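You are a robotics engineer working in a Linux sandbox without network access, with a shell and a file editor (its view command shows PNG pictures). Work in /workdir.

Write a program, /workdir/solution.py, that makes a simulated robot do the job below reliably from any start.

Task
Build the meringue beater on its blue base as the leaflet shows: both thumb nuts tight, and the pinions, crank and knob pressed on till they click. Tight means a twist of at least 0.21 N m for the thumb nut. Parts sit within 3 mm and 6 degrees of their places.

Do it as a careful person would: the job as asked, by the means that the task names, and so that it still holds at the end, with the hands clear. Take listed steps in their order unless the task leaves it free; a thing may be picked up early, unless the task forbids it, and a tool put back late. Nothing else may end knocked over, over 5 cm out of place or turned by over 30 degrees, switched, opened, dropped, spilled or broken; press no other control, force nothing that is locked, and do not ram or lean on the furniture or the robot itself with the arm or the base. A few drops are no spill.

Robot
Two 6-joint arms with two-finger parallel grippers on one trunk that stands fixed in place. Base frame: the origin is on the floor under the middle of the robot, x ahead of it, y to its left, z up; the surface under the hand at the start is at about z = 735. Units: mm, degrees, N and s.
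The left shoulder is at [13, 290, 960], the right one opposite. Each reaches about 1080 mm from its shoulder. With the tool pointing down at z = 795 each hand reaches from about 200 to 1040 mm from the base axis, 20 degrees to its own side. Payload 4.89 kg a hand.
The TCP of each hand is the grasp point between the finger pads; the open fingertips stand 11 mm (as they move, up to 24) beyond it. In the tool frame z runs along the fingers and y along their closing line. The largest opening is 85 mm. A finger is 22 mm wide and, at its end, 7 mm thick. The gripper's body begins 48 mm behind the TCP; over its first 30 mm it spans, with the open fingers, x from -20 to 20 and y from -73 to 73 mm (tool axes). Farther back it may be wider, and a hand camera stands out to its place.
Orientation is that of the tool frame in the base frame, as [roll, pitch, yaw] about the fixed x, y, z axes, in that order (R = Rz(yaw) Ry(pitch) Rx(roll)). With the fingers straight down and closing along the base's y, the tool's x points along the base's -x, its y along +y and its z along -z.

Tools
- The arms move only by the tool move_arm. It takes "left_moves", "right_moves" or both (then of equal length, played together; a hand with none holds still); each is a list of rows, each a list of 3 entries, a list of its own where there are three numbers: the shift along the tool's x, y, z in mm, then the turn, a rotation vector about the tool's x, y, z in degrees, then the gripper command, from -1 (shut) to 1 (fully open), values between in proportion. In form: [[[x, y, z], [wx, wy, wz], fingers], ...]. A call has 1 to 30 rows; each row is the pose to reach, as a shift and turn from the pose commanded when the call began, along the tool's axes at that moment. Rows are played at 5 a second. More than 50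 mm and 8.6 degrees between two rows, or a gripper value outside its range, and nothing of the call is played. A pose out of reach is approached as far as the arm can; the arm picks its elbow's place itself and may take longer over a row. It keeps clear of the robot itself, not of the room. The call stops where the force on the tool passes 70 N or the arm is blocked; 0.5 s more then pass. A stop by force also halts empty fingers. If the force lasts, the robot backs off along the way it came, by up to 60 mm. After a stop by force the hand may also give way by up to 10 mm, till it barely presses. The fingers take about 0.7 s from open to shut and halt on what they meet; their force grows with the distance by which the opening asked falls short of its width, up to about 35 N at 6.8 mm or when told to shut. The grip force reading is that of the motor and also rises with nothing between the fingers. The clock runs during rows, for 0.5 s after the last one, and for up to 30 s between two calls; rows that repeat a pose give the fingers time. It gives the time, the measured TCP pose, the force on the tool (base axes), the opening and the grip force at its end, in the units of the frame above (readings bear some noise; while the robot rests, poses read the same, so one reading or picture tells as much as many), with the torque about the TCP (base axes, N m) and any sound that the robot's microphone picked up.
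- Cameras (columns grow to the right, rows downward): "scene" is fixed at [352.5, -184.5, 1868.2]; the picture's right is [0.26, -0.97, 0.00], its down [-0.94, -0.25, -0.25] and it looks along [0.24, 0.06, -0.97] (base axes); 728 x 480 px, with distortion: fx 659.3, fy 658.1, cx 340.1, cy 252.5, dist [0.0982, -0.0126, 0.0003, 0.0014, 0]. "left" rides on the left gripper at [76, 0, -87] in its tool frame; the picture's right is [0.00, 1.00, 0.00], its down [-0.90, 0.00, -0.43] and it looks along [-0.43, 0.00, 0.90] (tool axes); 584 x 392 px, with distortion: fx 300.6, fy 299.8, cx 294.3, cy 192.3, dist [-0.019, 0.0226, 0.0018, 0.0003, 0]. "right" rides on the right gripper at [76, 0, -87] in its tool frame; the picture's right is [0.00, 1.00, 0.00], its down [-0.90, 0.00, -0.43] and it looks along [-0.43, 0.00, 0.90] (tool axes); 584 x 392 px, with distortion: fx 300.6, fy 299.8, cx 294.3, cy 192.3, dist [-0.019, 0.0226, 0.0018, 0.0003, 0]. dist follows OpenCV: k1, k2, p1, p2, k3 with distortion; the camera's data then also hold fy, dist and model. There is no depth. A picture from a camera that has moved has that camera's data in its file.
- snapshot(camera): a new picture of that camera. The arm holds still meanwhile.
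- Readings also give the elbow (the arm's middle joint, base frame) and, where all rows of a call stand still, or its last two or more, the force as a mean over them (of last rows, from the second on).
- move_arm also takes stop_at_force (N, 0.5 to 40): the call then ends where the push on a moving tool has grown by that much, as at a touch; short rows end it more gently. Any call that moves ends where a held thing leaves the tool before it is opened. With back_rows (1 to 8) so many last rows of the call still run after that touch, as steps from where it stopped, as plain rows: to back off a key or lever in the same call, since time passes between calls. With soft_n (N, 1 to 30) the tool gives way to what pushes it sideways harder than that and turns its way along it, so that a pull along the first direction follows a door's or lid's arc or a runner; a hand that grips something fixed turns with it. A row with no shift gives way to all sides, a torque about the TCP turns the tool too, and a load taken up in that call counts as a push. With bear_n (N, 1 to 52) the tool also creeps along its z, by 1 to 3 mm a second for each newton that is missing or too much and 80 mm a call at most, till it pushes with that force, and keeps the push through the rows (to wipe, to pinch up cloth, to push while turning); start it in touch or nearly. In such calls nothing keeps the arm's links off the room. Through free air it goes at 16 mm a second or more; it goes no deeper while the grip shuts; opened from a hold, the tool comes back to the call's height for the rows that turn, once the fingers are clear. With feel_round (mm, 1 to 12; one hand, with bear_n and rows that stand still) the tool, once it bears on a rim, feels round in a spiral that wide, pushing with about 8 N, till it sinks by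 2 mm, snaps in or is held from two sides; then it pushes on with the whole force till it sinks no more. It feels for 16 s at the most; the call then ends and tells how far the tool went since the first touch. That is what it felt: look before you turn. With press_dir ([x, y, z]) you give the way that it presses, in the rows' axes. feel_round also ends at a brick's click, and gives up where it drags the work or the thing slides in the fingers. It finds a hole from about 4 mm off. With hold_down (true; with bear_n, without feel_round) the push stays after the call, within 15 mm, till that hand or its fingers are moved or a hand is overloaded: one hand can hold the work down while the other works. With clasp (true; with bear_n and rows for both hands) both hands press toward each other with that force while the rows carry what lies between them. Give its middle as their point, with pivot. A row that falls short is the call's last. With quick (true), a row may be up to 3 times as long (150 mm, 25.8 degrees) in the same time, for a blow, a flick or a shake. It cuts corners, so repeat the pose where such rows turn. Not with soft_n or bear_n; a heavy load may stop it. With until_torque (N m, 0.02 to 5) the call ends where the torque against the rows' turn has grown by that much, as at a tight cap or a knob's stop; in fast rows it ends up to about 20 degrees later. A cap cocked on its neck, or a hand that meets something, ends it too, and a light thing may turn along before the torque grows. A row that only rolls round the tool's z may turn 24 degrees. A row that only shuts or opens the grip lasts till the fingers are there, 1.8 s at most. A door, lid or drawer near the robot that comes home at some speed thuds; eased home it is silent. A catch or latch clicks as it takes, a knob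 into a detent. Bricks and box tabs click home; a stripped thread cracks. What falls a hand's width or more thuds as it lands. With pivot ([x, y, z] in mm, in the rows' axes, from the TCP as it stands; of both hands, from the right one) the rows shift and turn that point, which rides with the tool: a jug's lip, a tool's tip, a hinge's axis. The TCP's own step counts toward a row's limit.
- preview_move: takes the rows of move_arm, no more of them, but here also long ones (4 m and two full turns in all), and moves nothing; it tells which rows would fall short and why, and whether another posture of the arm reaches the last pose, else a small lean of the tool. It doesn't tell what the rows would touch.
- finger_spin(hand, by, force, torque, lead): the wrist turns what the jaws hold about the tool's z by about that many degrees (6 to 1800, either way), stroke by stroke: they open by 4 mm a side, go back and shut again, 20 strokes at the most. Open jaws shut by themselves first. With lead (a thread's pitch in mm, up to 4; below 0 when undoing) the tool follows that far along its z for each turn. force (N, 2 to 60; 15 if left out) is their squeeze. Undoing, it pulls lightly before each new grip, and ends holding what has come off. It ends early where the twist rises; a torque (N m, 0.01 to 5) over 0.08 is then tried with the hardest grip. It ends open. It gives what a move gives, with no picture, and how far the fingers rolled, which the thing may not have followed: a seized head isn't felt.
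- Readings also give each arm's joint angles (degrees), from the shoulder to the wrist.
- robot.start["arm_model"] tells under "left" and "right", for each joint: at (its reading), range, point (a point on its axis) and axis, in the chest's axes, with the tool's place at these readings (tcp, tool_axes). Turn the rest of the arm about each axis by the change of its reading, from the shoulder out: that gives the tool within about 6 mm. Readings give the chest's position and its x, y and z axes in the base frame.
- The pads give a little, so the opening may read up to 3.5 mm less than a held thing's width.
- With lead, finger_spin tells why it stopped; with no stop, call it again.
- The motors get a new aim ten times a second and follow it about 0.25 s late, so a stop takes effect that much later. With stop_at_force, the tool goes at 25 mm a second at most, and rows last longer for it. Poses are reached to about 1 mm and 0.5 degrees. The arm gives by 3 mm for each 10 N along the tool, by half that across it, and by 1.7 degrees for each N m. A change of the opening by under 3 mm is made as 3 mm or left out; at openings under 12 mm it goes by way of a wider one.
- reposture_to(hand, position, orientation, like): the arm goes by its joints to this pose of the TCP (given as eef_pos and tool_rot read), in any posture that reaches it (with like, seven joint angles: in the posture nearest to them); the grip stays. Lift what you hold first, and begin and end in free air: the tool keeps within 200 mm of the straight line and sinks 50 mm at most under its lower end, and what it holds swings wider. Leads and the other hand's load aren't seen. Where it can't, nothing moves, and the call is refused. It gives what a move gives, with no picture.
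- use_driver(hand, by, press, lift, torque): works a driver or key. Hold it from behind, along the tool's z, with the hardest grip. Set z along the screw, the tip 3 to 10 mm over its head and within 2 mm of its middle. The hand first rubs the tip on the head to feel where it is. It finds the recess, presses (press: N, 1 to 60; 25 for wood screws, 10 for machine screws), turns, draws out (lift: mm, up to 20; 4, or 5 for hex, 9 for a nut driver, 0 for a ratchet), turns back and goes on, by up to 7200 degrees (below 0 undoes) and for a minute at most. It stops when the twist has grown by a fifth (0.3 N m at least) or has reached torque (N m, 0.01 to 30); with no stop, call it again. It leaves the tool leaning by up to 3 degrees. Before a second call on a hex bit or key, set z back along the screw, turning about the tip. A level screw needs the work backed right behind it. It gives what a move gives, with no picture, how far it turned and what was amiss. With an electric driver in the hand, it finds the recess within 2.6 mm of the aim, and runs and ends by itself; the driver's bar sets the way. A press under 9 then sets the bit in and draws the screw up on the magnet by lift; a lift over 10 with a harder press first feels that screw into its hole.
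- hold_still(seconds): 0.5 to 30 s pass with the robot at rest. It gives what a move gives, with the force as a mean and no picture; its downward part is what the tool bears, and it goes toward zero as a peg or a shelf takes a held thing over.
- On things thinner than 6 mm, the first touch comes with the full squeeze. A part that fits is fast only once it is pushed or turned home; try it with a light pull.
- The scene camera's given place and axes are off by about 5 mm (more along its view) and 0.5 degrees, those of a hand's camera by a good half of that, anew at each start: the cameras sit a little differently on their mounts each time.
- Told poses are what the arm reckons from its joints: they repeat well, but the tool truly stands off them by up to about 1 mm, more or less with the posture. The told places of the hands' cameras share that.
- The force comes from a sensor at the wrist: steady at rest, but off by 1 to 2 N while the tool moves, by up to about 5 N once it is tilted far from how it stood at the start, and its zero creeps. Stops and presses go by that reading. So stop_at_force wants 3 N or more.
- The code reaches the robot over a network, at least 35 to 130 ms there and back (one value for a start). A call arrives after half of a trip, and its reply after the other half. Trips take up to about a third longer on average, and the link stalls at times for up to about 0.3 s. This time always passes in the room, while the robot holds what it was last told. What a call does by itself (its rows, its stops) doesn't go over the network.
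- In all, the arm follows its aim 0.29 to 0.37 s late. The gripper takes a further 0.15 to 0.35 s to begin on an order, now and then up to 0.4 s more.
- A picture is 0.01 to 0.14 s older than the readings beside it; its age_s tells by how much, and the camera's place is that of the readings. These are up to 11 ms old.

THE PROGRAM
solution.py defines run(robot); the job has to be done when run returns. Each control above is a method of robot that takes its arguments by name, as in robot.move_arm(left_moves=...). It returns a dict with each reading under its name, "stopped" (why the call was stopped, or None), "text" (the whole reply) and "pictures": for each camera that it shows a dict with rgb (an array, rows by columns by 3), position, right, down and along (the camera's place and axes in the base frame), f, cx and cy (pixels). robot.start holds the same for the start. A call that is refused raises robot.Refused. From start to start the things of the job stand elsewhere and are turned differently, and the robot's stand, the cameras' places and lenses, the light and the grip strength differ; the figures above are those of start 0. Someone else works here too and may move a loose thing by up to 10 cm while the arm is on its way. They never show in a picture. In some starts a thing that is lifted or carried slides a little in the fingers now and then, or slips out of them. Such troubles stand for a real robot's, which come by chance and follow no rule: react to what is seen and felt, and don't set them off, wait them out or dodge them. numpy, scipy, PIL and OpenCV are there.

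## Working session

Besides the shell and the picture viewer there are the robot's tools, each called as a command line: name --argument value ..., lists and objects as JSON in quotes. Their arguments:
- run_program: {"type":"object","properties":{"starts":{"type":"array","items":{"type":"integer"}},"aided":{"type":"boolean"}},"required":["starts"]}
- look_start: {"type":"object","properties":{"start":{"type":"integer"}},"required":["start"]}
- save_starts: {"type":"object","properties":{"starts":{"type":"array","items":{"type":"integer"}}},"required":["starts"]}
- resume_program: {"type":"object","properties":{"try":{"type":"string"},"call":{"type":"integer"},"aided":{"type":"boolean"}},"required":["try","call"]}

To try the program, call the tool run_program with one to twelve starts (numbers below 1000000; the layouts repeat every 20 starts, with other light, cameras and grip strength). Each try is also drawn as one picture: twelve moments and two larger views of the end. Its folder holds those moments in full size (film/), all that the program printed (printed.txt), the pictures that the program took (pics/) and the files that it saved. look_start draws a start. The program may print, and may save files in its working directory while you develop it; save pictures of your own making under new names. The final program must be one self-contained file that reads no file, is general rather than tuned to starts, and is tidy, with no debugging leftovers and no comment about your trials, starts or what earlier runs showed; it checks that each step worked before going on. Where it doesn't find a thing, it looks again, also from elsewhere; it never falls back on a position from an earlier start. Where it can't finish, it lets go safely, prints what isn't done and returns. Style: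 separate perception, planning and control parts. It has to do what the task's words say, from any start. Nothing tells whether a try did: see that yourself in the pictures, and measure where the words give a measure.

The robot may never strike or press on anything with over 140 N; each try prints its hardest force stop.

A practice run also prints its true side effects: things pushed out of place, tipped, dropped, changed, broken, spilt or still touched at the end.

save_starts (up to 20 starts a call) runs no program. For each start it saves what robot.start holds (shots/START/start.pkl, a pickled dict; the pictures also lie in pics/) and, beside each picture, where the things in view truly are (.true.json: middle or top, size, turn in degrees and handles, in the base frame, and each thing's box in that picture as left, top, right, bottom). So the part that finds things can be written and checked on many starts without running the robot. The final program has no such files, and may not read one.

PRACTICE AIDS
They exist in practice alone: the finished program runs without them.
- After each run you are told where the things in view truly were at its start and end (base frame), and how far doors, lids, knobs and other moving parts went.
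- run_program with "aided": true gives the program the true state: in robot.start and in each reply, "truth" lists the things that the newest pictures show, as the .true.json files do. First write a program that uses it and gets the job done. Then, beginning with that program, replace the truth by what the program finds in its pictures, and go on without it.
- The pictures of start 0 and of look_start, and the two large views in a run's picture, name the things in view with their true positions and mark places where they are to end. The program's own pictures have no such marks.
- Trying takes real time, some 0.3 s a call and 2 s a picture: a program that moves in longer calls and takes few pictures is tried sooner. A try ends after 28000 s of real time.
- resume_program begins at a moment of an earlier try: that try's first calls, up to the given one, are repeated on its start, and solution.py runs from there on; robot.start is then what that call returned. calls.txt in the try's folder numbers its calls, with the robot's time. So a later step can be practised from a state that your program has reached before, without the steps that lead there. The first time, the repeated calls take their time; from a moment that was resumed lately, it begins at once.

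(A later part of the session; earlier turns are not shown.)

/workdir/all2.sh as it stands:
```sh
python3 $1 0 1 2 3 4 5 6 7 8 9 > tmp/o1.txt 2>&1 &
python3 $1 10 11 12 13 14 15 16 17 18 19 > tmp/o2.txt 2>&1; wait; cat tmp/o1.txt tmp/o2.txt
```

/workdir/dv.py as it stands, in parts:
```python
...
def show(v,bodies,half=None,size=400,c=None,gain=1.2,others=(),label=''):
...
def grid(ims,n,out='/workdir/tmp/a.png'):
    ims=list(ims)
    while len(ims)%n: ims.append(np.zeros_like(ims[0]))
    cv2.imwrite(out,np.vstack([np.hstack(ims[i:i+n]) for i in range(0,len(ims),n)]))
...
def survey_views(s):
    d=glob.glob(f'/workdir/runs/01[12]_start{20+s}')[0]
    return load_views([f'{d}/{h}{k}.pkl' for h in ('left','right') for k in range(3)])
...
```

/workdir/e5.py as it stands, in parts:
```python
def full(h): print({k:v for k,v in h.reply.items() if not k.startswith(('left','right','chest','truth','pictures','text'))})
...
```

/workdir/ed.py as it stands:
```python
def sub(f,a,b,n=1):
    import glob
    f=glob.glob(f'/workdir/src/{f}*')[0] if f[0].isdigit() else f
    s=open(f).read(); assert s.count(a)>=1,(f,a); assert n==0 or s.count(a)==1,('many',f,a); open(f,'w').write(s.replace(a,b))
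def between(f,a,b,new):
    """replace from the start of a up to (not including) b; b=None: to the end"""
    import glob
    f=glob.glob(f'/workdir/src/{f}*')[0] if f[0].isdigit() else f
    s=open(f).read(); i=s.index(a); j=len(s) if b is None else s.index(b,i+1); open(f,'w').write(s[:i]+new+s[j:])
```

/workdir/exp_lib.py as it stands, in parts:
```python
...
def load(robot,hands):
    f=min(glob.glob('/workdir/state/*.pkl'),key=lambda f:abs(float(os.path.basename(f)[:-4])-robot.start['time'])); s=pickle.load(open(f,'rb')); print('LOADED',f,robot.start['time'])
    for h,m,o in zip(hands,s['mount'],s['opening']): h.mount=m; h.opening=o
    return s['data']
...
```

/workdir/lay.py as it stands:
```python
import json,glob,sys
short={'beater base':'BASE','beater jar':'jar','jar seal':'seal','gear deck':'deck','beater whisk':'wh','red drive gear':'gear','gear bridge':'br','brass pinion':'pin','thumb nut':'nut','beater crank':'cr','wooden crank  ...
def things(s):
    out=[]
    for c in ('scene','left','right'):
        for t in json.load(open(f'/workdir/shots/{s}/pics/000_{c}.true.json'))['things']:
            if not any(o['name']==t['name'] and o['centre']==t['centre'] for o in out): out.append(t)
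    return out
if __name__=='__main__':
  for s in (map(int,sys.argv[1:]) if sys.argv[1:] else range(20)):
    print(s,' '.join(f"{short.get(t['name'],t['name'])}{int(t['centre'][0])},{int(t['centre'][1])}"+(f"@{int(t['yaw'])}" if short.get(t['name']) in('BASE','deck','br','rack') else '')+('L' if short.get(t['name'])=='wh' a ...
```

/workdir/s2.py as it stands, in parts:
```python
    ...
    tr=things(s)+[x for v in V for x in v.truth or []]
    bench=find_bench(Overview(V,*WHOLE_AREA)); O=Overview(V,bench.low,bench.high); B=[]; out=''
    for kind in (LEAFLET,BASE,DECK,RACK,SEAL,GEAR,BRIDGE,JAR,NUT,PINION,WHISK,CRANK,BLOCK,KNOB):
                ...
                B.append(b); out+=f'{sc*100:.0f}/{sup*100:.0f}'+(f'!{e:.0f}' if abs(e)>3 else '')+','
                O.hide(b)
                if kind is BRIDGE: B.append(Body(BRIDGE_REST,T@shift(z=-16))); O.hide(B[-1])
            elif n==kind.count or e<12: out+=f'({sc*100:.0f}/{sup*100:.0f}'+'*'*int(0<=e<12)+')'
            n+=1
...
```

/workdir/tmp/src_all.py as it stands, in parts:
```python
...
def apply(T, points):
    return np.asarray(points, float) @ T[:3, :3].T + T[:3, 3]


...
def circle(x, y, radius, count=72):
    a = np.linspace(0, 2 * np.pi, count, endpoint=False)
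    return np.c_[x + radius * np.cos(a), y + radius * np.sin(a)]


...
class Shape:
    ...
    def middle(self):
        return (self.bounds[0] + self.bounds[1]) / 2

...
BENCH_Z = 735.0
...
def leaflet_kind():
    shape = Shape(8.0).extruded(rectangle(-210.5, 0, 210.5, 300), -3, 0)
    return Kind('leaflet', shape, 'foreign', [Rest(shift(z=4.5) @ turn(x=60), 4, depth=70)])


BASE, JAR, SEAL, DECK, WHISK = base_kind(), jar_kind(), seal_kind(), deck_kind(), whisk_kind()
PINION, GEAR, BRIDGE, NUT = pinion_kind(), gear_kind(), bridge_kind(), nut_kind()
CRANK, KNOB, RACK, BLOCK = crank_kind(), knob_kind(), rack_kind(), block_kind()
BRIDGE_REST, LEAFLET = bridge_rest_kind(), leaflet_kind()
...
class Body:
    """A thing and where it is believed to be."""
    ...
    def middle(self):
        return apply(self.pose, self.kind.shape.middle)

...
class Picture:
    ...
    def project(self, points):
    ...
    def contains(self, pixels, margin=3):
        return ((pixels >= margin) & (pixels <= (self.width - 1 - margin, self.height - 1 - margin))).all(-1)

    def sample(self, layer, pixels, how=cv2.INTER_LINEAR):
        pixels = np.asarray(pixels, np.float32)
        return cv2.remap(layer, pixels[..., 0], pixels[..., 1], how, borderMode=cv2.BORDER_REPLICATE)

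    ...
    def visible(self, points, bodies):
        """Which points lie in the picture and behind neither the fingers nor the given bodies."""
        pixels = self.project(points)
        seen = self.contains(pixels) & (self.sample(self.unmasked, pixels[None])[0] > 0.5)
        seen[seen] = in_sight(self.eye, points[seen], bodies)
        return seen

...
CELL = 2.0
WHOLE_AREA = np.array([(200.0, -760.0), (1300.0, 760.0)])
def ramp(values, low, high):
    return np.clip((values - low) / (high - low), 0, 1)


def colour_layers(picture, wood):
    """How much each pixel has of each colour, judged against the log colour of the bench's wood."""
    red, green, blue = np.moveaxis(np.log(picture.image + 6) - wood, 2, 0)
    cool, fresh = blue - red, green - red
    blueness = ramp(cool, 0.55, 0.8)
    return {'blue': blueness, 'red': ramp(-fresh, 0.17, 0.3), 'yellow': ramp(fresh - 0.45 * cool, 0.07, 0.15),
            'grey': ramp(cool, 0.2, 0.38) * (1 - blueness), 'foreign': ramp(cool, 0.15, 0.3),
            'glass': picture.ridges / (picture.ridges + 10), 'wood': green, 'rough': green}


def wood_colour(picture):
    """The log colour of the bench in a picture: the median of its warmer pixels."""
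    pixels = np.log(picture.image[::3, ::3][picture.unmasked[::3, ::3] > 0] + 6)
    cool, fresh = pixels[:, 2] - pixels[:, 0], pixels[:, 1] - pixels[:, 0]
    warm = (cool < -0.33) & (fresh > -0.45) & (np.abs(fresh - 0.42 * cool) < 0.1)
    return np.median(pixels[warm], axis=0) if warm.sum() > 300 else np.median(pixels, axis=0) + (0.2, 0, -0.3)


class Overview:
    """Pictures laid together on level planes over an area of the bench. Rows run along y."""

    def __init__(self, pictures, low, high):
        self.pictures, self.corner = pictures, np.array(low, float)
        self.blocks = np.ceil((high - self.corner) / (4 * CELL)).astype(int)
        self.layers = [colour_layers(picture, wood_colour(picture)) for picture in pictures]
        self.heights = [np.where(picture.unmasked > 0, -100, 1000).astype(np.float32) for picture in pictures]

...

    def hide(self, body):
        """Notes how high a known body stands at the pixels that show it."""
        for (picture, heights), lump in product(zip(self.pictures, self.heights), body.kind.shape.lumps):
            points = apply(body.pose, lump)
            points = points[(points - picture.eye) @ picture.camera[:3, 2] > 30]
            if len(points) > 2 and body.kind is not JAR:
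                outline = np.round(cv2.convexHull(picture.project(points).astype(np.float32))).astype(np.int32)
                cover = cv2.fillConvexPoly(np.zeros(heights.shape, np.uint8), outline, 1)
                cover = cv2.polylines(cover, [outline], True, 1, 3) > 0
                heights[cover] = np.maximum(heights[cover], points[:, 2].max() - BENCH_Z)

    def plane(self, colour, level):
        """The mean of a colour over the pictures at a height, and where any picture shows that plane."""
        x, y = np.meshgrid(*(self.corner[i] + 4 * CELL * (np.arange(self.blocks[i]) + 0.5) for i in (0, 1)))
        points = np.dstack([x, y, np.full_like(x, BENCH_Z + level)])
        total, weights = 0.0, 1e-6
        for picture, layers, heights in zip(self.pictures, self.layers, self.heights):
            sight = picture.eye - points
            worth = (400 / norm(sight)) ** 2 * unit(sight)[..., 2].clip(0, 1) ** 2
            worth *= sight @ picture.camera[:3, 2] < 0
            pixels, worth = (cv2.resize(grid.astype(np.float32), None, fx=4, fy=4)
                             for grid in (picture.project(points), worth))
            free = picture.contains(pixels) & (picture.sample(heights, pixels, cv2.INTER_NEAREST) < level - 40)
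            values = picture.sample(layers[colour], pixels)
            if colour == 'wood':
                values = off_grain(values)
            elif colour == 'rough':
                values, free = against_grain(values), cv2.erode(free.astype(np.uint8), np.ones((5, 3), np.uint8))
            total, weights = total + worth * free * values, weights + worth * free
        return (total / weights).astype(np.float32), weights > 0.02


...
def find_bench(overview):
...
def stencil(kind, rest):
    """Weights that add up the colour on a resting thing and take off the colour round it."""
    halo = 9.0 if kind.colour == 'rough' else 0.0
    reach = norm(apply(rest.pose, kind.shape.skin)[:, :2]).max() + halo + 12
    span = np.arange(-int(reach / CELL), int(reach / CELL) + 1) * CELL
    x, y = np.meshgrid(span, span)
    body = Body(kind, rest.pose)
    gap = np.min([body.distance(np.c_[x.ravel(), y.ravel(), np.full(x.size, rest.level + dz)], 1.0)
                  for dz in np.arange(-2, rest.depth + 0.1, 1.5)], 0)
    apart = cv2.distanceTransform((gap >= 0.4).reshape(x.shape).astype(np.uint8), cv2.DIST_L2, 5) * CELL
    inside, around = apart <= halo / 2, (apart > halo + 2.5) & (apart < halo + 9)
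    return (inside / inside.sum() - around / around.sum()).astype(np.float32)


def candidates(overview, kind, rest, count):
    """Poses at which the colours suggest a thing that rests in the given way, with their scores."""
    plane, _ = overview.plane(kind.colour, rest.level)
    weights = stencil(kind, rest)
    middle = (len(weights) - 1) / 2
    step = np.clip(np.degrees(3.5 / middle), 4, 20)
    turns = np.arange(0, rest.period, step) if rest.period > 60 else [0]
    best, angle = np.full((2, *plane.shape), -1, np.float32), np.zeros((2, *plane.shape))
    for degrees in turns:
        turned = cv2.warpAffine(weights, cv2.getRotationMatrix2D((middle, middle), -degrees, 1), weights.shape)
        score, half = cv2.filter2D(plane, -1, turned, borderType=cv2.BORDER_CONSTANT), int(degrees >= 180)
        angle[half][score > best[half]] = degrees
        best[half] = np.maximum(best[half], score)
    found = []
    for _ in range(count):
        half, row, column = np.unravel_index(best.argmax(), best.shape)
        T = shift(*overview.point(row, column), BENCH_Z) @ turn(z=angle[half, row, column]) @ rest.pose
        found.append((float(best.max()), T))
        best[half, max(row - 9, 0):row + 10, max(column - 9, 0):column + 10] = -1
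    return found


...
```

View /workdir/tmp/a.png

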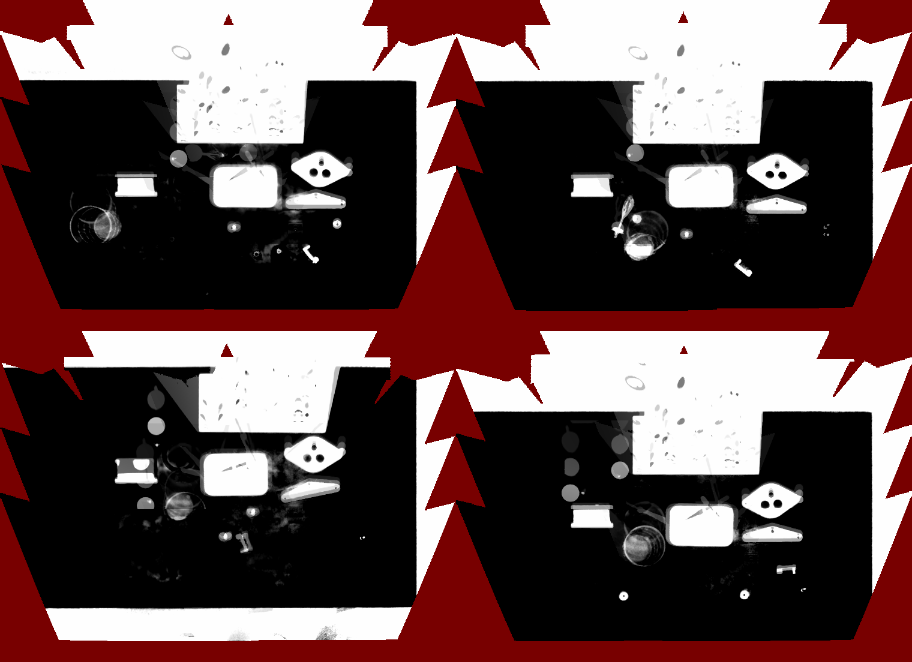

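```bash
cd /workdir && python3 - <<'EOF'
from ed import *
sub('20',"4, depth=70)","4, depth=250)")
sub('35',"for dz in np.arange(-2, rest.depth + 0.1, 1.5)], 0)","for dz in np.arange(-2, rest.depth + 0.1, 1.5 + rest.depth / 100)], 0)")
sub('35',"gap = np.min([","gap = np.min([")
sub('35',"np.arange(-2, rest.depth + 0.1, 1.5 + rest.depth / 100)","np.linspace(-2, rest.depth, 3 + int(rest.depth / 4))")
sub('35','''    def hide(self, body):''','''    def confine(self, bench):
        """Leaves out the pixels that show what lies beyond the bench."""
        x, y = np.meshgrid(*np.linspace(bench.low + 4, bench.high - 4, 60).T)
        for picture, heights in zip(self.pictures, self.heights):
            heights[~cover(picture, np.c_[x.ravel(), y.ravel(), np.full(x.size, BENCH_Z)])] = 1000

    def hide(self, body):''')
between('35','''            points = apply(body.pose, lump)''','''    def plane(''','''            if body.kind is not JAR:
                points = apply(body.pose, lump)
                pixels = cover(picture, points)
                heights[pixels] = np.maximum(heights[pixels], points[:, 2].max() - BENCH_Z)

''')
sub('35','class Overview:','''def cover(picture, points):
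    """The pixels within the convex outline of points."""
    points = points[(points - picture.eye) @ picture.camera[:3, 2] > 30]
    mask = np.zeros((picture.height, picture.width), np.uint8)
    if len(points) > 2:
        outline = np.round(cv2.convexHull(picture.project(points).astype(np.float32))).astype(np.int32)
        cv2.polylines(cv2.fillConvexPoly(mask, outline, 1), [outline], True, 1, 3)
    return mask > 0


class Overview:''')
sub('35',"""    found = []
    for _ in range(count):""","""    found, apart = [], max(9, int(middle / 2.5))
    for _ in range(count):""")
sub('35',"best[half, max(row - 9, 0):row + 10, max(column - 9, 0):column + 10] = -1","best[half, max(row - apart, 0):row + apart + 1, max(column - apart, 0):column + apart + 1] = -1")
sub('s2.py',"B=[]; out=''","O.confine(bench); B=[]; out=''")
EOF
cat > flt.sh <<'EOF'
sed -E 's/ (base|deck|seal|gear|jar|pini|brid|rack|bloc|nut):[^ !]* / /g;s/ (base|deck|seal|gear|jar|pini|brid|rack|bloc|nut):[^ !]* / /g;s/ (base|deck|seal|gear|jar|pini|brid|rack|bloc|nut):[^ !]* / /g;s/ (base|deck|seal|gear|jar|pini|brid|rack|bloc|nut):[^ !]* / /g'
EOF
sh all2.sh s2.py | sh flt.sh
```

```text
0 20s  leaf:50/91!21,(50/27) whis:92/73,61/7!800,(55/13) cran:68/54,(65/44) knob:64/23!5,(50/19)
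1 21s  leaf:47/27!285,(46/26) whis:97/68,55/50,(54/10) cran:76/51,(63/19) knob:64/35,(48/21)
2 20s  leaf:42/30!284,(42/20) whis:95/72,78/74,(61/8) cran:66/41,(73/22) knob:62/36,(48/24)
3 19s  leaf:49/89!20,(49/29) whis:96/73,88/71,(55/17) cran:72/46,(64/47) knob:59/53,(52/5)
4 21s  leaf:53/90!20,(53/32) whis:96/63,62/23!325,(60/6) cran:63/43,(65/17) knob:52/36,(52/1)
5 23s  leaf:47/24,(47/19)(45/18)(48/11)(45/13) whis:94/62,62/6!718,(61/7) cran:76/50,(73/25) knob:48/47,(51/29)
6 22s  leaf:56/92!20,(56/38) whis:95/68,57/7!917,(56/5) cran:78/50,(72/44) knob:61/49,(54/24)
7 23s  leaf:46/28!332,(49/10) base:51/19!52,(42/17) nut:79/79,51/19!562,(53/11) whis:94/74,95/69,(59/2) cran:83/41,(74/20) knob:62/24!316,(60/25)
8 22s  leaf:42/23,(48/16)(47/16)(48/13)(42/18)(47/7) whis:96/66,82/73,(53/20) cran:75/47,(69/26) knob:53/32,(46/21)
9 21s  leaf:47/28!267,(50/15) whis:95/71,90/67,(55/10) cran:78/53,(73/23) knob:71/45,(51/21)
10 20s  leaf:54/88!21,(54/34) whis:96/74,94/70,(62/19) cran:75/54,(69/31) knob:45/35,(52/6)
11 21s  leaf:49/21,(47/17)(47/17)(49/14)(45/14)(45/12) whis:88/71,56/47,(60/17) cran:80/40,(66/23) knob:62/25!360,(62/23)
12 19s  leaf:53/92!21,(53/31) whis:97/74,97/72,(60/20) cran:77/43,(70/32) knob:60/38!15,(51/2)
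13 22s  leaf:50/36,(42/28)(51/17)(42/19)(42/17)(42/14) whis:96/75,61/9!699,(57/6) cran:72/40,(74/24) knob:62/32,(53/26)
14 21s  leaf:47/16!448,(47/15) whis:94/74,55/27!684,(56/7) cran:82/48, knob:73/26,(55/19)
15 20s  leaf:57/92,(57/32)(42/27)(44/16)(44/11)(42/13) whis:94/69,92/70,(58/10) cran:79/42,(63/18) knob:46/54,(52/1)
16 22s  leaf:51/18!229,(51/11) whis:96/72,56/18!728,(65/9) cran:77/44!8,(64/21) knob:59/33,(50/14)
17 20s  leaf:56/91!21,(62/25) whis:96/78,94/70,(55/19) cran:81/53,(67/18) knob:67/30,(54/-1)
18 21s  leaf:54/88,(54/40)(51/21)(51/20)(44/17)(44/14) whis:91/73,87/66,(59/8) cran:80/47,(78/42) knob:53/31,(53/-1)
19 19s  leaf:58/86!18,(58/30) whis:96/71,95/66,(55/19) cran:76/52,(68/19) knob:46/39,(52/2)
```

```bash
cd /workdir && cat > s8.py <<'EOF'
from dv import *
ims=[]
for s in (0,6):
    V=survey_views(s); b=find_bench(Overview(V,*WHOLE_AREA)); O=Overview(V,b.low,b.high); O.confine(b)
    K={k.name:k for k in (BASE,JAR,SEAL,DECK,WHISK,PINION,GEAR,BRIDGE,NUT,CRANK,KNOB,RACK,BLOCK,BRIDGE_REST,LEAFLET)}
    for n,T in pickle.load(open(f'tmp/scene{s}.pkl','rb'))[2]:
        if n not in ('whisk','knob','crank','block'): O.hide(Body(K[n],T))
    for r in WHISK.rests[:2]:
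        f,seen=O.plane('grey',r.level)
        im=np.dstack([f*255,f*255,np.where(seen,f*255,120)]).astype(np.uint8)
        for sc,T in candidates(O,WHISK,r,6):
            p=((Body(WHISK,T).middle[:2]-O.corner)/CELL).astype(int); cv2.circle(im,tuple(map(int,p)),14,(0,255,0)); print(s,round(sc,2),T[:2,3],end=';')
        ims.append(cv2.resize(im.transpose(1,0,2)[::-1,::-1],(620,370)))
grid(ims,2)
EOF
python3 s8.py
```

```text
0 0.92 [784. 182.];0 0.49 [ 706. -530.];0 0.48 [928. 176.];0 0.46 [486. 226.];0 0.45 [430. 182.];0 0.42 [ 726. -530.];0 0.61 [1007.72  159.22];0 0.57 [ 747.72 -622.78];0 0.56 [ 741.87 -614.82];0 0.53 [ 850.12 -616.  ];0 0.52 [ 807.72 -622.78];0 0.52 [ 454.12 -616.  ];6 0.95 [708. 386.];6 0.5 [ 908. -528.];6 0.44 [698. 286.];6 0.4 [ 676. -324.];6 0.4 [ 928. -528.];6 0.35 [ 948. -524.];6 0.56 [1105.72  167.22];6 0.53 [ 788.12 -618.  ];6 0.53 [ 959.87 -616.82];6 0.53 [ 793.72 -622.78];6 0.53 [ 936.12 -618.  ];6 0.52 [ 732.12 -618.  ];
```

View /workdir/tmp/a.png

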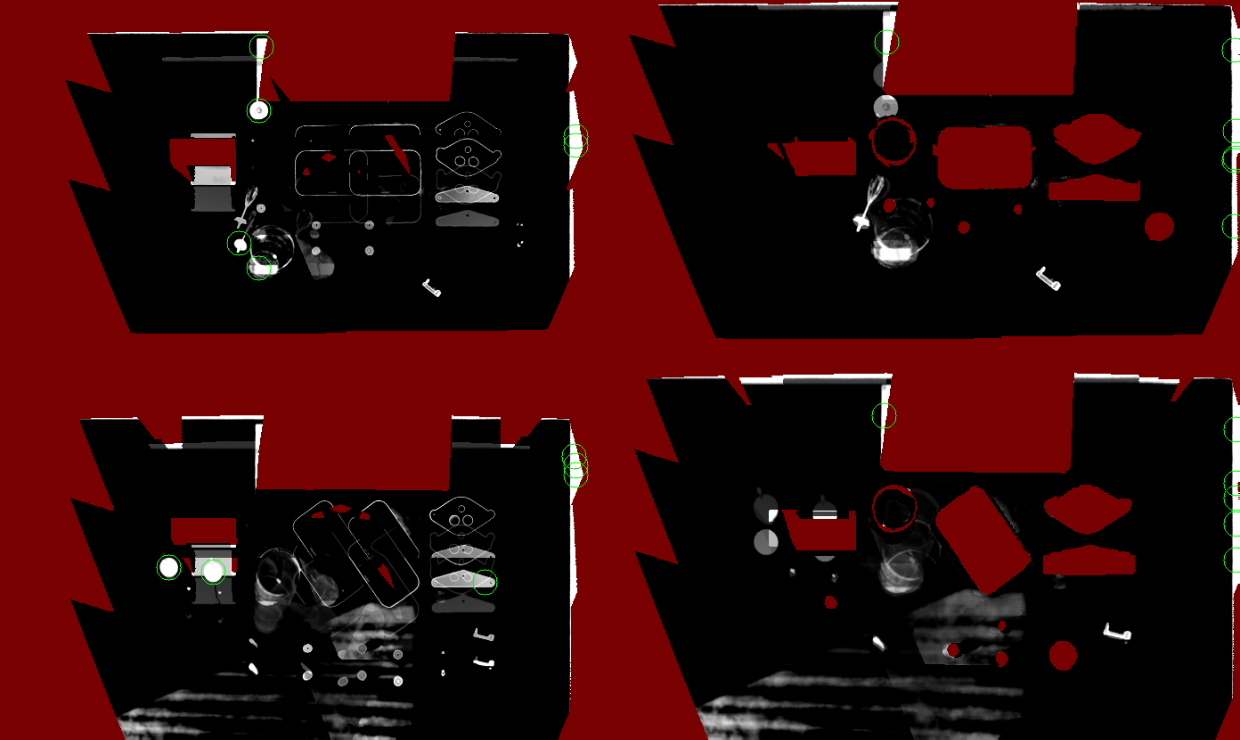

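```bash
cd /workdir && cat > s9.py <<'EOF'
from dv import *
V=survey_views(6)
for v in (V[2],V[4]):
    w=wood_colour(v); raw=v.data['rgb'].astype(float); L=np.log(v.image+6)-w
    print('wood',np.exp(w)-6,'scale',v.image.mean()/raw.mean())
    P=np.array([(x,y,735.) for x in np.arange(360,640,5) for y in np.arange(-100,500,5)]); P=P[v.visible(P,[])]; px=v.project(P).astype(int)
    c=raw[px[:,1],px[:,0]]; l=L[px[:,1],px[:,0]]
    for lo in range(100,256,20):
        m=(c[:,1]>=lo)&(c[:,1]<lo+20)
        if m.sum()>5: print(lo,m.sum(),np.median(c[m],0),'cool',np.median(l[m,2]-l[m,0]).round(2),'b-g',np.median(l[m,2]-l[m,1]).round(2))
EOF
python3 s9.py
```

```text
wood [148.64 118.2   80.17] scale 0.8088289984133173
100 686 [143. 112.  81.] cool 0.05 b-g 0.07
120 738 [162. 130.  93.] cool 0.07 b-g 0.05
140 1613 [188. 152. 105.] cool 0.04 b-g 0.02
160 1813 [197. 170. 121.] cool 0.13 b-g 0.05
180 1587 [203. 184. 137.] cool 0.21 b-g 0.08
200 15 [220. 211. 190.] cool 0.44 b-g 0.26
wood [124.97  97.41  66.62] scale 0.9090878384235387
100 37 [135. 106.  81.] cool 0.05 b-g 0.05
120 57 [163. 131.  97.] cool 0.07 b-g 0.04
140 26 [183.  151.5 112. ] cool 0.11 b-g 0.06
160 191 [205. 174. 136.] cool 0.19 b-g 0.11
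180 457 [213. 190. 151.] cool 0.25 b-g 0.13
200 490 [222. 206. 166.] cool 0.31 b-g 0.15
```

```bash
cd /workdir && python3 - <<'EOF'
from ed import *
sub('35',"    cool, fresh = blue - red, green - red\n    blueness","    cool, fresh = blue - red - 0.16 * ramp(green, 0.25, 0.6), green - red     # sunlit wood looks paler\n    blueness")
between('35','def cover(','class Overview','''def cover(picture, points):
    """The pixels within the convex outline of points, with a narrow margin."""
    local = (points - picture.eye) @ picture.camera[:3, :3]
    local, data = local[local[:, 2] > 20], picture.data
    mask = np.zeros((picture.height, picture.width), np.uint8)
    if len(local) > 2:
        pixels = local[:, :2] / local[:, 2:] * (data['f'], data['fy']) + (data['cx'], data['cy'])
        outline = cv2.convexHull(np.round(pixels).astype(np.int32))
        cv2.polylines(cv2.fillConvexPoly(mask, outline, 1), [outline], True, 1, 3)
    return mask > 0


''')
sub('35',"np.linspace(bench.low + 4, bench.high - 4, 60)","np.linspace(bench.low + 15, bench.high - 15, 60)")
sub('s2.py',"O.confine(bench); B=[]","B=[]")
sub('s2.py',"                O.hide(b)\n","                O.hide(b)\n                if kind is LEAFLET: O.confine(bench)\n")
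EOF
sh all2.sh s2.py | sh flt.sh
```

```text
0 20s  leaf:50/91!21,(50/27) whis:91/73,51/48,(62/7) cran:82/54,(65/40) knob:64/23!5,(31/17)
1 22s  leaf:47/27!285,(46/26) whis:97/68,55/50,(46/14) cran:80/51,(60/24) knob:64/35,(48/21)
2 22s  leaf:42/30!284,(42/20) whis:81/72,70/74,(47/15) cran:67/41,(56/24) knob:62/36,(56/30)
3 19s  leaf:49/89!20,(49/29) whis:96/73,93/71,(62/9) cran:81/46,(64/48) knob:59/53,
4 21s  leaf:53/90!20,(53/32) whis:96/63,65/20!325,(49/7) cran:59/58!427,(66/43*)(56/22*) knob:52/36,(47/22)
5 23s  leaf:47/24,(47/19)(45/18)(48/11)(45/13) whis:94/62,47/13!317,(53/5) cran:80/50,(74/21) knob:48/47,(51/29)
6 22s  leaf:56/92!20,(56/38) whis:94/68,43/62,(56/5) cran:79/50,(71/41) knob:61/49,(40/17)
7 23s  leaf:46/28!332,(49/10) base:51/19!52,(42/17) nut:79/79,67/12!547,(55/11) whis:93/74,90/69,(58/12) cran:87/41,(60/13) knob:61/27!386,(63/24)
8 23s  leaf:42/23,(48/16)(47/16)(48/13)(42/18)(47/7) whis:95/66,81/73,(47/10) cran:75/47,(65/20) knob:54/32,(46/20)
9 21s  leaf:47/28!267,(50/15) whis:93/71,89/67,(49/12) cran:81/53,(57/30) knob:71/45,(51/24)
10 22s  leaf:54/88!21,(54/34) whis:96/74,94/70,(62/21) cran:79/54,(64/51) knob:45/35,(28/14)
11 23s  leaf:49/21,(47/17)(47/17)(49/14)(45/14)(45/12) whis:87/71,56/47,(64/11) cran:81/40,(66/23) knob:50/30!244,(57/19)
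12 20s  leaf:53/92!21,(53/31) whis:94/74,91/72,(61/20) cran:80/43,(70/32) knob:60/38!15,(30/32)
13 23s  leaf:50/36,(42/29)(51/17)(42/19)(42/17)(42/15) whis:95/75,49/40,(57/6) cran:75/40,(63/22) knob:62/32,(53/26)
14 21s  leaf:47/15!61,(45/17) whis:94/74,51/53,(46/37) cran:82/48, knob:73/26,(45/23)
15 21s  leaf:57/92,(57/32)(41/27)(44/16)(44/11)(42/13) whis:94/69,92/70,(41/19) cran:80/42,(39/34) knob:46/54,
16 22s  leaf:51/18!229,(51/11) whis:95/72,49/32!357,(63/9) cran:77/44!8,(70/28) knob:59/33,(48/25)
17 20s  leaf:56/91!21,(62/25) whis:94/78,95/70,(42/10) cran:85/53,(62/40) knob:67/30,(29/24)
18 20s  leaf:54/88,(54/40)(51/21)(51/20)(44/17)(44/14) whis:91/73,87/66,(42/6) cran:81/47,(72/42) knob:53/31,(33/13)
19 19s  leaf:58/86!18,(58/30) whis:94/71,91/66,(39/18) cran:87/52,(49/34) knob:45/41,(31/18)
```

```bash
cd /workdir && python3 - <<'EOF'
from ed import *
sub('35',"cv2.BORDER_CONSTANT","cv2.BORDER_REPLICATE")
EOF
cat >> dv.py <<'EOF'
KINDS={k.name:k for k in (BASE,JAR,SEAL,DECK,WHISK,PINION,GEAR,BRIDGE,NUT,CRANK,KNOB,RACK,BLOCK,BRIDGE_REST,LEAFLET)}
def saved_bodies(s): return [Body(KINDS[n],T) for n,T in pickle.load(open(f'/workdir/tmp/scene{s}.pkl','rb'))[2]]
EOF
cat > s8.py <<'EOF'
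from dv import *
ims=[]
for s,c in ((4,(690,340,800)),(16,(780,330,800)),(5,(870,60,760))):
    V=survey_views(s); B=[b for b in saved_bodies(s) if b.kind in (RACK,SEAL)]
    ims+=[show(v,B,130,330,c) for v in V[:3]]
grid(ims,3)
EOF
python3 s8.py
```

```text
(no output)
```

View /workdir/tmp/a.png

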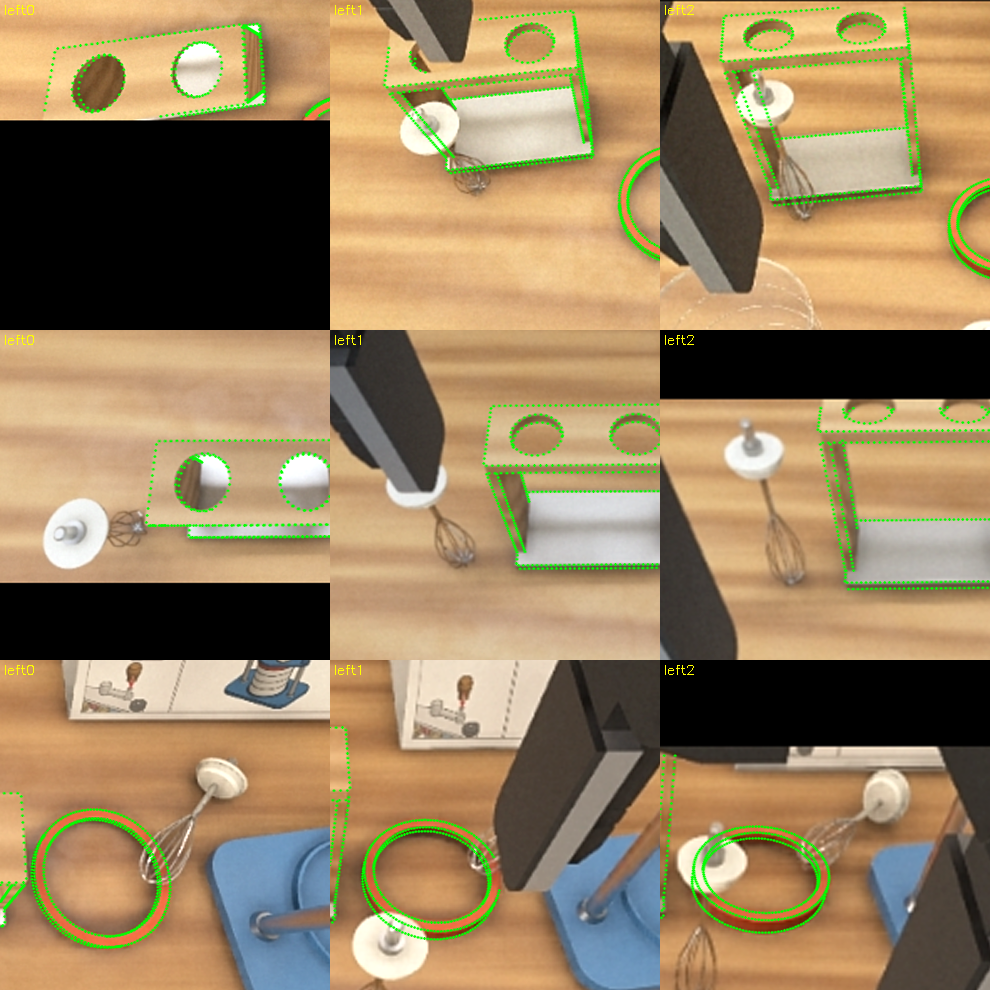

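```bash
cd /workdir && python3 - <<'EOF'
from ed import *
sub('35',"            free = picture.contains(pixels) & (picture.sample(heights, pixels, cv2.INTER_NEAREST) < level - 40)\n","            free = picture.contains(pixels) & (picture.sample(heights, pixels, cv2.INTER_NEAREST) < tallest)\n")
sub('35',"        total, weights = 0.0, 1e-6\n","        tallest = 200 if level > 60 else 0      # high planes pass in front of most known bodies\n        total, weights = 0.0, 1e-6\n")
EOF
sh all2.sh s2.py | sh flt.sh
```

```text
0 20s  leaf:50/91!21,(50/27) whis:91/73,51/48,(62/7) cran:82/54,(65/40) knob:64/23!5,(31/17)
1 21s  leaf:46/90!20,(47/27) whis:97/68,55/50,(56/15) cran:80/51,(69/34) knob:64/36,(40/5)
2 21s  leaf:43/91!20,(47/68) whis:82/73,70/74,(56/8) cran:67/41,(67/30) knob:62/36,
3 18s  leaf:49/89!20,(48/42) whis:96/73,93/71,(62/9) cran:81/46,(64/48) knob:59/53,
4 20s  leaf:53/90!20,(48/43) whis:96/63,74/67,(65/20) cran:64/47!411,(66/43*) knob:52/36,(47/22)
5 21s  leaf:45/91,(47/24)(47/19)(45/18)(45/16)(45/13) whis:94/62,57/15!193,(49/17) cran:80/50,(75/26) knob:48/47,(46/21)
6 20s  leaf:56/92!20,(56/38) whis:94/68,43/62,(56/5) cran:79/50,(71/41) knob:61/49,(40/17)
7 19s  leaf:46/90!22,(43/59) whis:90/75,90/69,(65/7) cran:86/37,(64/30) knob:53/46,(36/5)
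8 21s  leaf:48/91,(43/76)(48/16)(47/16)(42/18)(47/7) whis:91/72,96/64,(61/16) cran:75/47,(63/44) knob:54/31!4,(35/15)
9 18s  leaf:44/90!20,(47/28) whis:93/71,90/67,(58/7) cran:81/53,(64/27) knob:71/45,(34/12)
10 20s  leaf:54/88!21,(54/34) whis:96/74,94/70,(62/21) cran:79/54,(64/51) knob:45/35,(28/14)
11 21s  leaf:47/88,(52/50)(49/21)(47/17)(49/14)(45/12) whis:86/71,56/47,(60/26) cran:81/40,(69/37) knob:40/36,(33/25)
12 20s  leaf:53/92!21,(48/40) whis:94/74,91/72,(61/20) cran:80/43,(70/32) knob:60/38!15,(30/32)
13 21s  leaf:50/87,(43/55)(50/36)(42/29)(42/19)(42/17) whis:95/75,49/40,(48/16) cran:80/36!651,(75/40*) knob:62/32,(56/26)
14 20s  leaf:47/92!20,(45/17) whis:94/74,51/53,(66/6) cran:82/48,(67/35) knob:73/26,(45/23)
15 19s  leaf:57/92,(57/32)(43/19)(44/16)(44/11)(42/13) whis:92/70,93/69,(54/6) cran:80/42,(39/34) knob:46/54,
16 20s  leaf:47/89!22,(51/18) whis:95/72,92/59,(62/8) cran:77/44!8,(68/32) knob:59/33,(32/20)
17 17s  leaf:56/91!21,(62/25) whis:94/78,95/70,(42/10) cran:85/53,(62/40) knob:67/30,(29/24)
18 19s  leaf:54/88,(54/40)(51/21)(51/20)(44/17)(44/14) whis:91/73,85/66,(42/6) cran:81/47,(72/42) knob:53/31,(33/13)
19 16s  leaf:58/86!18,(58/30) whis:94/71,91/66,(39/18) cran:87/52,(49/34) knob:45/41,(31/18)
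```

```bash
cd /workdir && cat e4.py; cut -c1-170 runs/008_*/printed.txt | grep -A1 -E "bear|down" | head -60; echo; cut -c1-200 runs/009_*/printed.txt | head -50
```

```text
def full(h): print({k:v for k,v in h.reply.items() if not k.startswith(('left','right','chest','truth','pictures','text'))}, h.reply['text'][-300:].replace('\n','|'))
def run(robot):
    L,R=hands=Hand(robot,'left'),Hand(robot,'right')
    D=load(robot,hands); R.opening=0
    R.line(shift(z=-24)@R.tool,step=1.5,stop_at_force=8); say(R); full(R)
    for n in (10,16,20):
        R.play([R.tool]*6,bear_n=n); say(R); full(R)
    release(R,37,30); R.set_jaws(0); R.play([R.tool]*3)
    R.line(shift(z=-24)@R.tool,step=1.5,stop_at_force=5); say(R)
    for n in (20,30,40,50):
        R.play([R.tool]*8,bear_n=n); say(R); full(R)
411.9 down l [666.7 -35.6 922.7] w 0.0 gf 25.1 F [0.4 0.3 1.6] M [-0.06  0.09 -0.01] stopped in row 3 (left hand): the force on the tool changed by as much as was asked; 
   part z-735 38.379280960001665
--
460.4 down r [667.1 -77.6 913.2] w 20.4 gf 34.8 F [-0.2  0.   1.1] M [ 0.   -0.05 -0.01] stopped in row 17 (right hand): the force on the tool changed by as much as was a
   part z-735 151.61626245972366
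462.3 bear5 r [667.1 -77.6 913.2] w 20.4 gf 34.7 F [-0.7 -0.1  4.2] M [-0.04  0.   -0.01]  
   part z-735 151.61575315573737
464.2 bear10 r [667.1 -77.6 913.1] w 20.4 gf 34.9 F [-1.6 -0.8 10.5] M [-0.05  0.08 -0.02]  
   part z-735 151.5153248319773
466.2 bear15 r [667.1 -77.6 913. ] w 20.4 gf 34.6 F [-2.6 -1.1 14. ] M [-0.07  0.06  0.  ]  
   part z-735 151.41532483197727
468.1 bear20 r [667.1 -77.6 912.8] w 20.4 gf 34.7 F [-3.7 -1.5 20.6] M [-0.1   0.1  -0.01]  
   part z-735 151.2147111301083
470.0 bear25 r [667.4 -77.6 909.6] w 20.4 gf 34.6 F [-3.9 -1.9 22. ] M [-0.1   0.12  0.  ]  
   part z-735 148.01452575386884
472.0 bear30 r [668.3 -77.7 902.2] w 20.4 gf 34.6 F [-2.4 -1.2 24.6] M [-0.18  0.09 -0.01]  
   part z-735 140.6143979536032
473.9 bear35 r [668.4 -77.6 902.1] w 20.4 gf 34.2 F [-4.8 -2.5 35.6] M [-0.18  0.18 -0.01]  
   part z-735 140.51439795360318
475.9 bear40 r [668.4 -77.6 902. ] w 20.4 gf 35.3 F [-5.5 -2.6 39.6] M [-0.23  0.18  0.  ]  
   part z-735 140.4144555299663
477.8 bear45 r [668.5 -77.5 901.8] w 20.4 gf 35.1 F [-7.3 -3.3 45.5] M [-0.24  0.17 -0.01]  
   part z-735 140.2145940905085
479.8 bear50 r [668.4 -77.5 901.8] w 20.4 gf 34.9 F [-5.  -3.  49.6] M [-0.23  0.18  0.  ]  
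   part z-735 140.21582048015284
--
534.6 down l [667.3 -36.3 910.5] w 20.9 gf 35.2 F [-0.6  0.   6. ] M [ 0.05 -0.02 -0.01]  
   part z-735 148.73080133514338
538.3 bear50 l [668.3 -36.1 901.3] w 20.4 gf 35.0 F [-6.3  5.8 50. ] M [0.24 0.22 0.02]  
   part z-735 139.52671704462
--
595.8 down r [698.4 -56.5 920. ] w 10.8 gf 34.7 F [ 0.6 -1.7  4.4] M [-0.11  0.02  0.  ]  
   part z-735 133.34502814971313
597.9 bear6 r [698.3 -56.6 919.9] w 10.8 gf 34.8 F [2.2 0.  5.4] M [-0.06  0.03  0.  ]  
   part z-735 133.24464770228008
--
652.5 down r [691.  -56.3 920.4] w 47.6 gf 34.5 F [-1.  -0.3  3.9] M [-0.01  0.03 -0.02]  
   part z-735 165.48858451629087
654.4 bear6 r [690.9 -56.2 920. ] w 47.6 gf 35.1 F [1.4 0.4 6.1] M [-0.01 -0.06 -0.01]  
   part z-735 165.02758123369983

LOADED /workdir/state/416.7.pkl 456.2
460.6  r [666.7 -77.3 910.6] w 20.4 gf 35.4 F [ 0.2 -0.1  5.1] M [-0.01  0.06  0.01]  
{'stopped': None, 'time': 460.6} 0.4|right_gripper_force: 35.4|right_joint angles: [18.2, 32.5, 0.0, 82.5, 114.9, 89.6, 18.1]|right_elbow: [275.1, -342.1, 1318.0]|right joints allow a turn about the t
462.5  r [667.  -77.4 910.5] w 20.4 gf 34.5 F [-1.6 -0.6 10.1] M [-0.07  0.05  0.01]  
{'stopped': None, 'time': 462.5} 0.4|right_gripper_force: 34.5|right_joint angles: [18.2, 32.6, 0.0, 82.4, 115.0, 89.6, 18.1]|right_elbow: [275.1, -342.1, 1318.0]|right joints allow a turn about the t
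464.6  r [667.1 -77.4 910.4] w 20.4 gf 35.0 F [-2.9 -1.5 16.3] M [-0.04  0.09  0.02]  
{'stopped': None, 'time': 464.6} 0.4|right_gripper_force: 35.0|right_joint angles: [18.2, 32.6, 0.0, 82.5, 115.1, 89.6, 18.1]|right_elbow: [275.1, -342.1, 1318.0]|right joints allow a turn about the t
466.5  r [667.1 -77.3 910.3] w 20.4 gf 35.0 F [-3.5 -1.5 18.4] M [-0.07  0.09  0.01]  
{'stopped': None, 'time': 466.5} 0.4|right_gripper_force: 35.0|right_joint angles: [18.2, 32.6, 0.0, 82.5, 115.1, 89.7, 18.1]|right_elbow: [275.1, -342.1, 1318.0]|right joints allow a turn about the t
477.1  r [667.  -77.1 924.1] w 0.0 gf 28.0 F [0.2 0.5 1.4] M [-0.07  0.04  0.01] stopped in row 8 (right hand): the force on the tool changed by as much as was asked; the commanded pose now lies on th
479.4  r [667.  -77.1 923.8] w 0.0 gf 25.1 F [-3.7 -2.  20.6] M [-0.05  0.17  0.01]  
{'stopped': None, 'time': 479.4} 0.0|right_gripper_force: 25.1|right_joint angles: [18.3, 31.8, 0.0, 81.7, 113.7, 89.7, 18.1]|right_elbow: [270.2, -342.9, 1321.1]|right joints allow a turn about the t
481.8  r [666.9 -77.1 922.9] w 0.0 gf 24.3 F [-5.5 -2.3 28.5] M [-0.17  0.19  0.02]  
{'stopped': None, 'time': 481.8, 'heard': 'snap'} pper_force: 24.3|right_joint angles: [18.3, 31.8, 0.0, 81.8, 114.0, 89.8, 18.1]|right_elbow: [271.0, -342.9, 1320.9]|right joints allow a turn about t
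484.1  r [667.  -77.1 922.8] w 0.0 gf 25.1 F [-7.7 -3.5 38.9] M [-0.18  0.26  0.01]  
{'stopped': None, 'time': 484.1} .0|right_gripper_force: 25.1|right_joint angles: [18.3, 31.8, 0.0, 81.9, 114.1, 89.8, 18.1]|right_elbow: [271.0, -342.9, 1320.9]|right joints allow a turn about the to
486.5  r [667.1 -77.  922.8] w 0.0 gf 25.2 F [-10.1  -4.7  50.8] M [-0.19  0.34  0.02]  
{'stopped': None, 'time': 486.5} .0|right_gripper_force: 25.2|right_joint angles: [18.3, 31.9, 0.0, 81.9, 114.2, 89.8, 18.1]|right_elbow: [271.0, -342.9, 1320.9]|right joints allow a turn about the to
```

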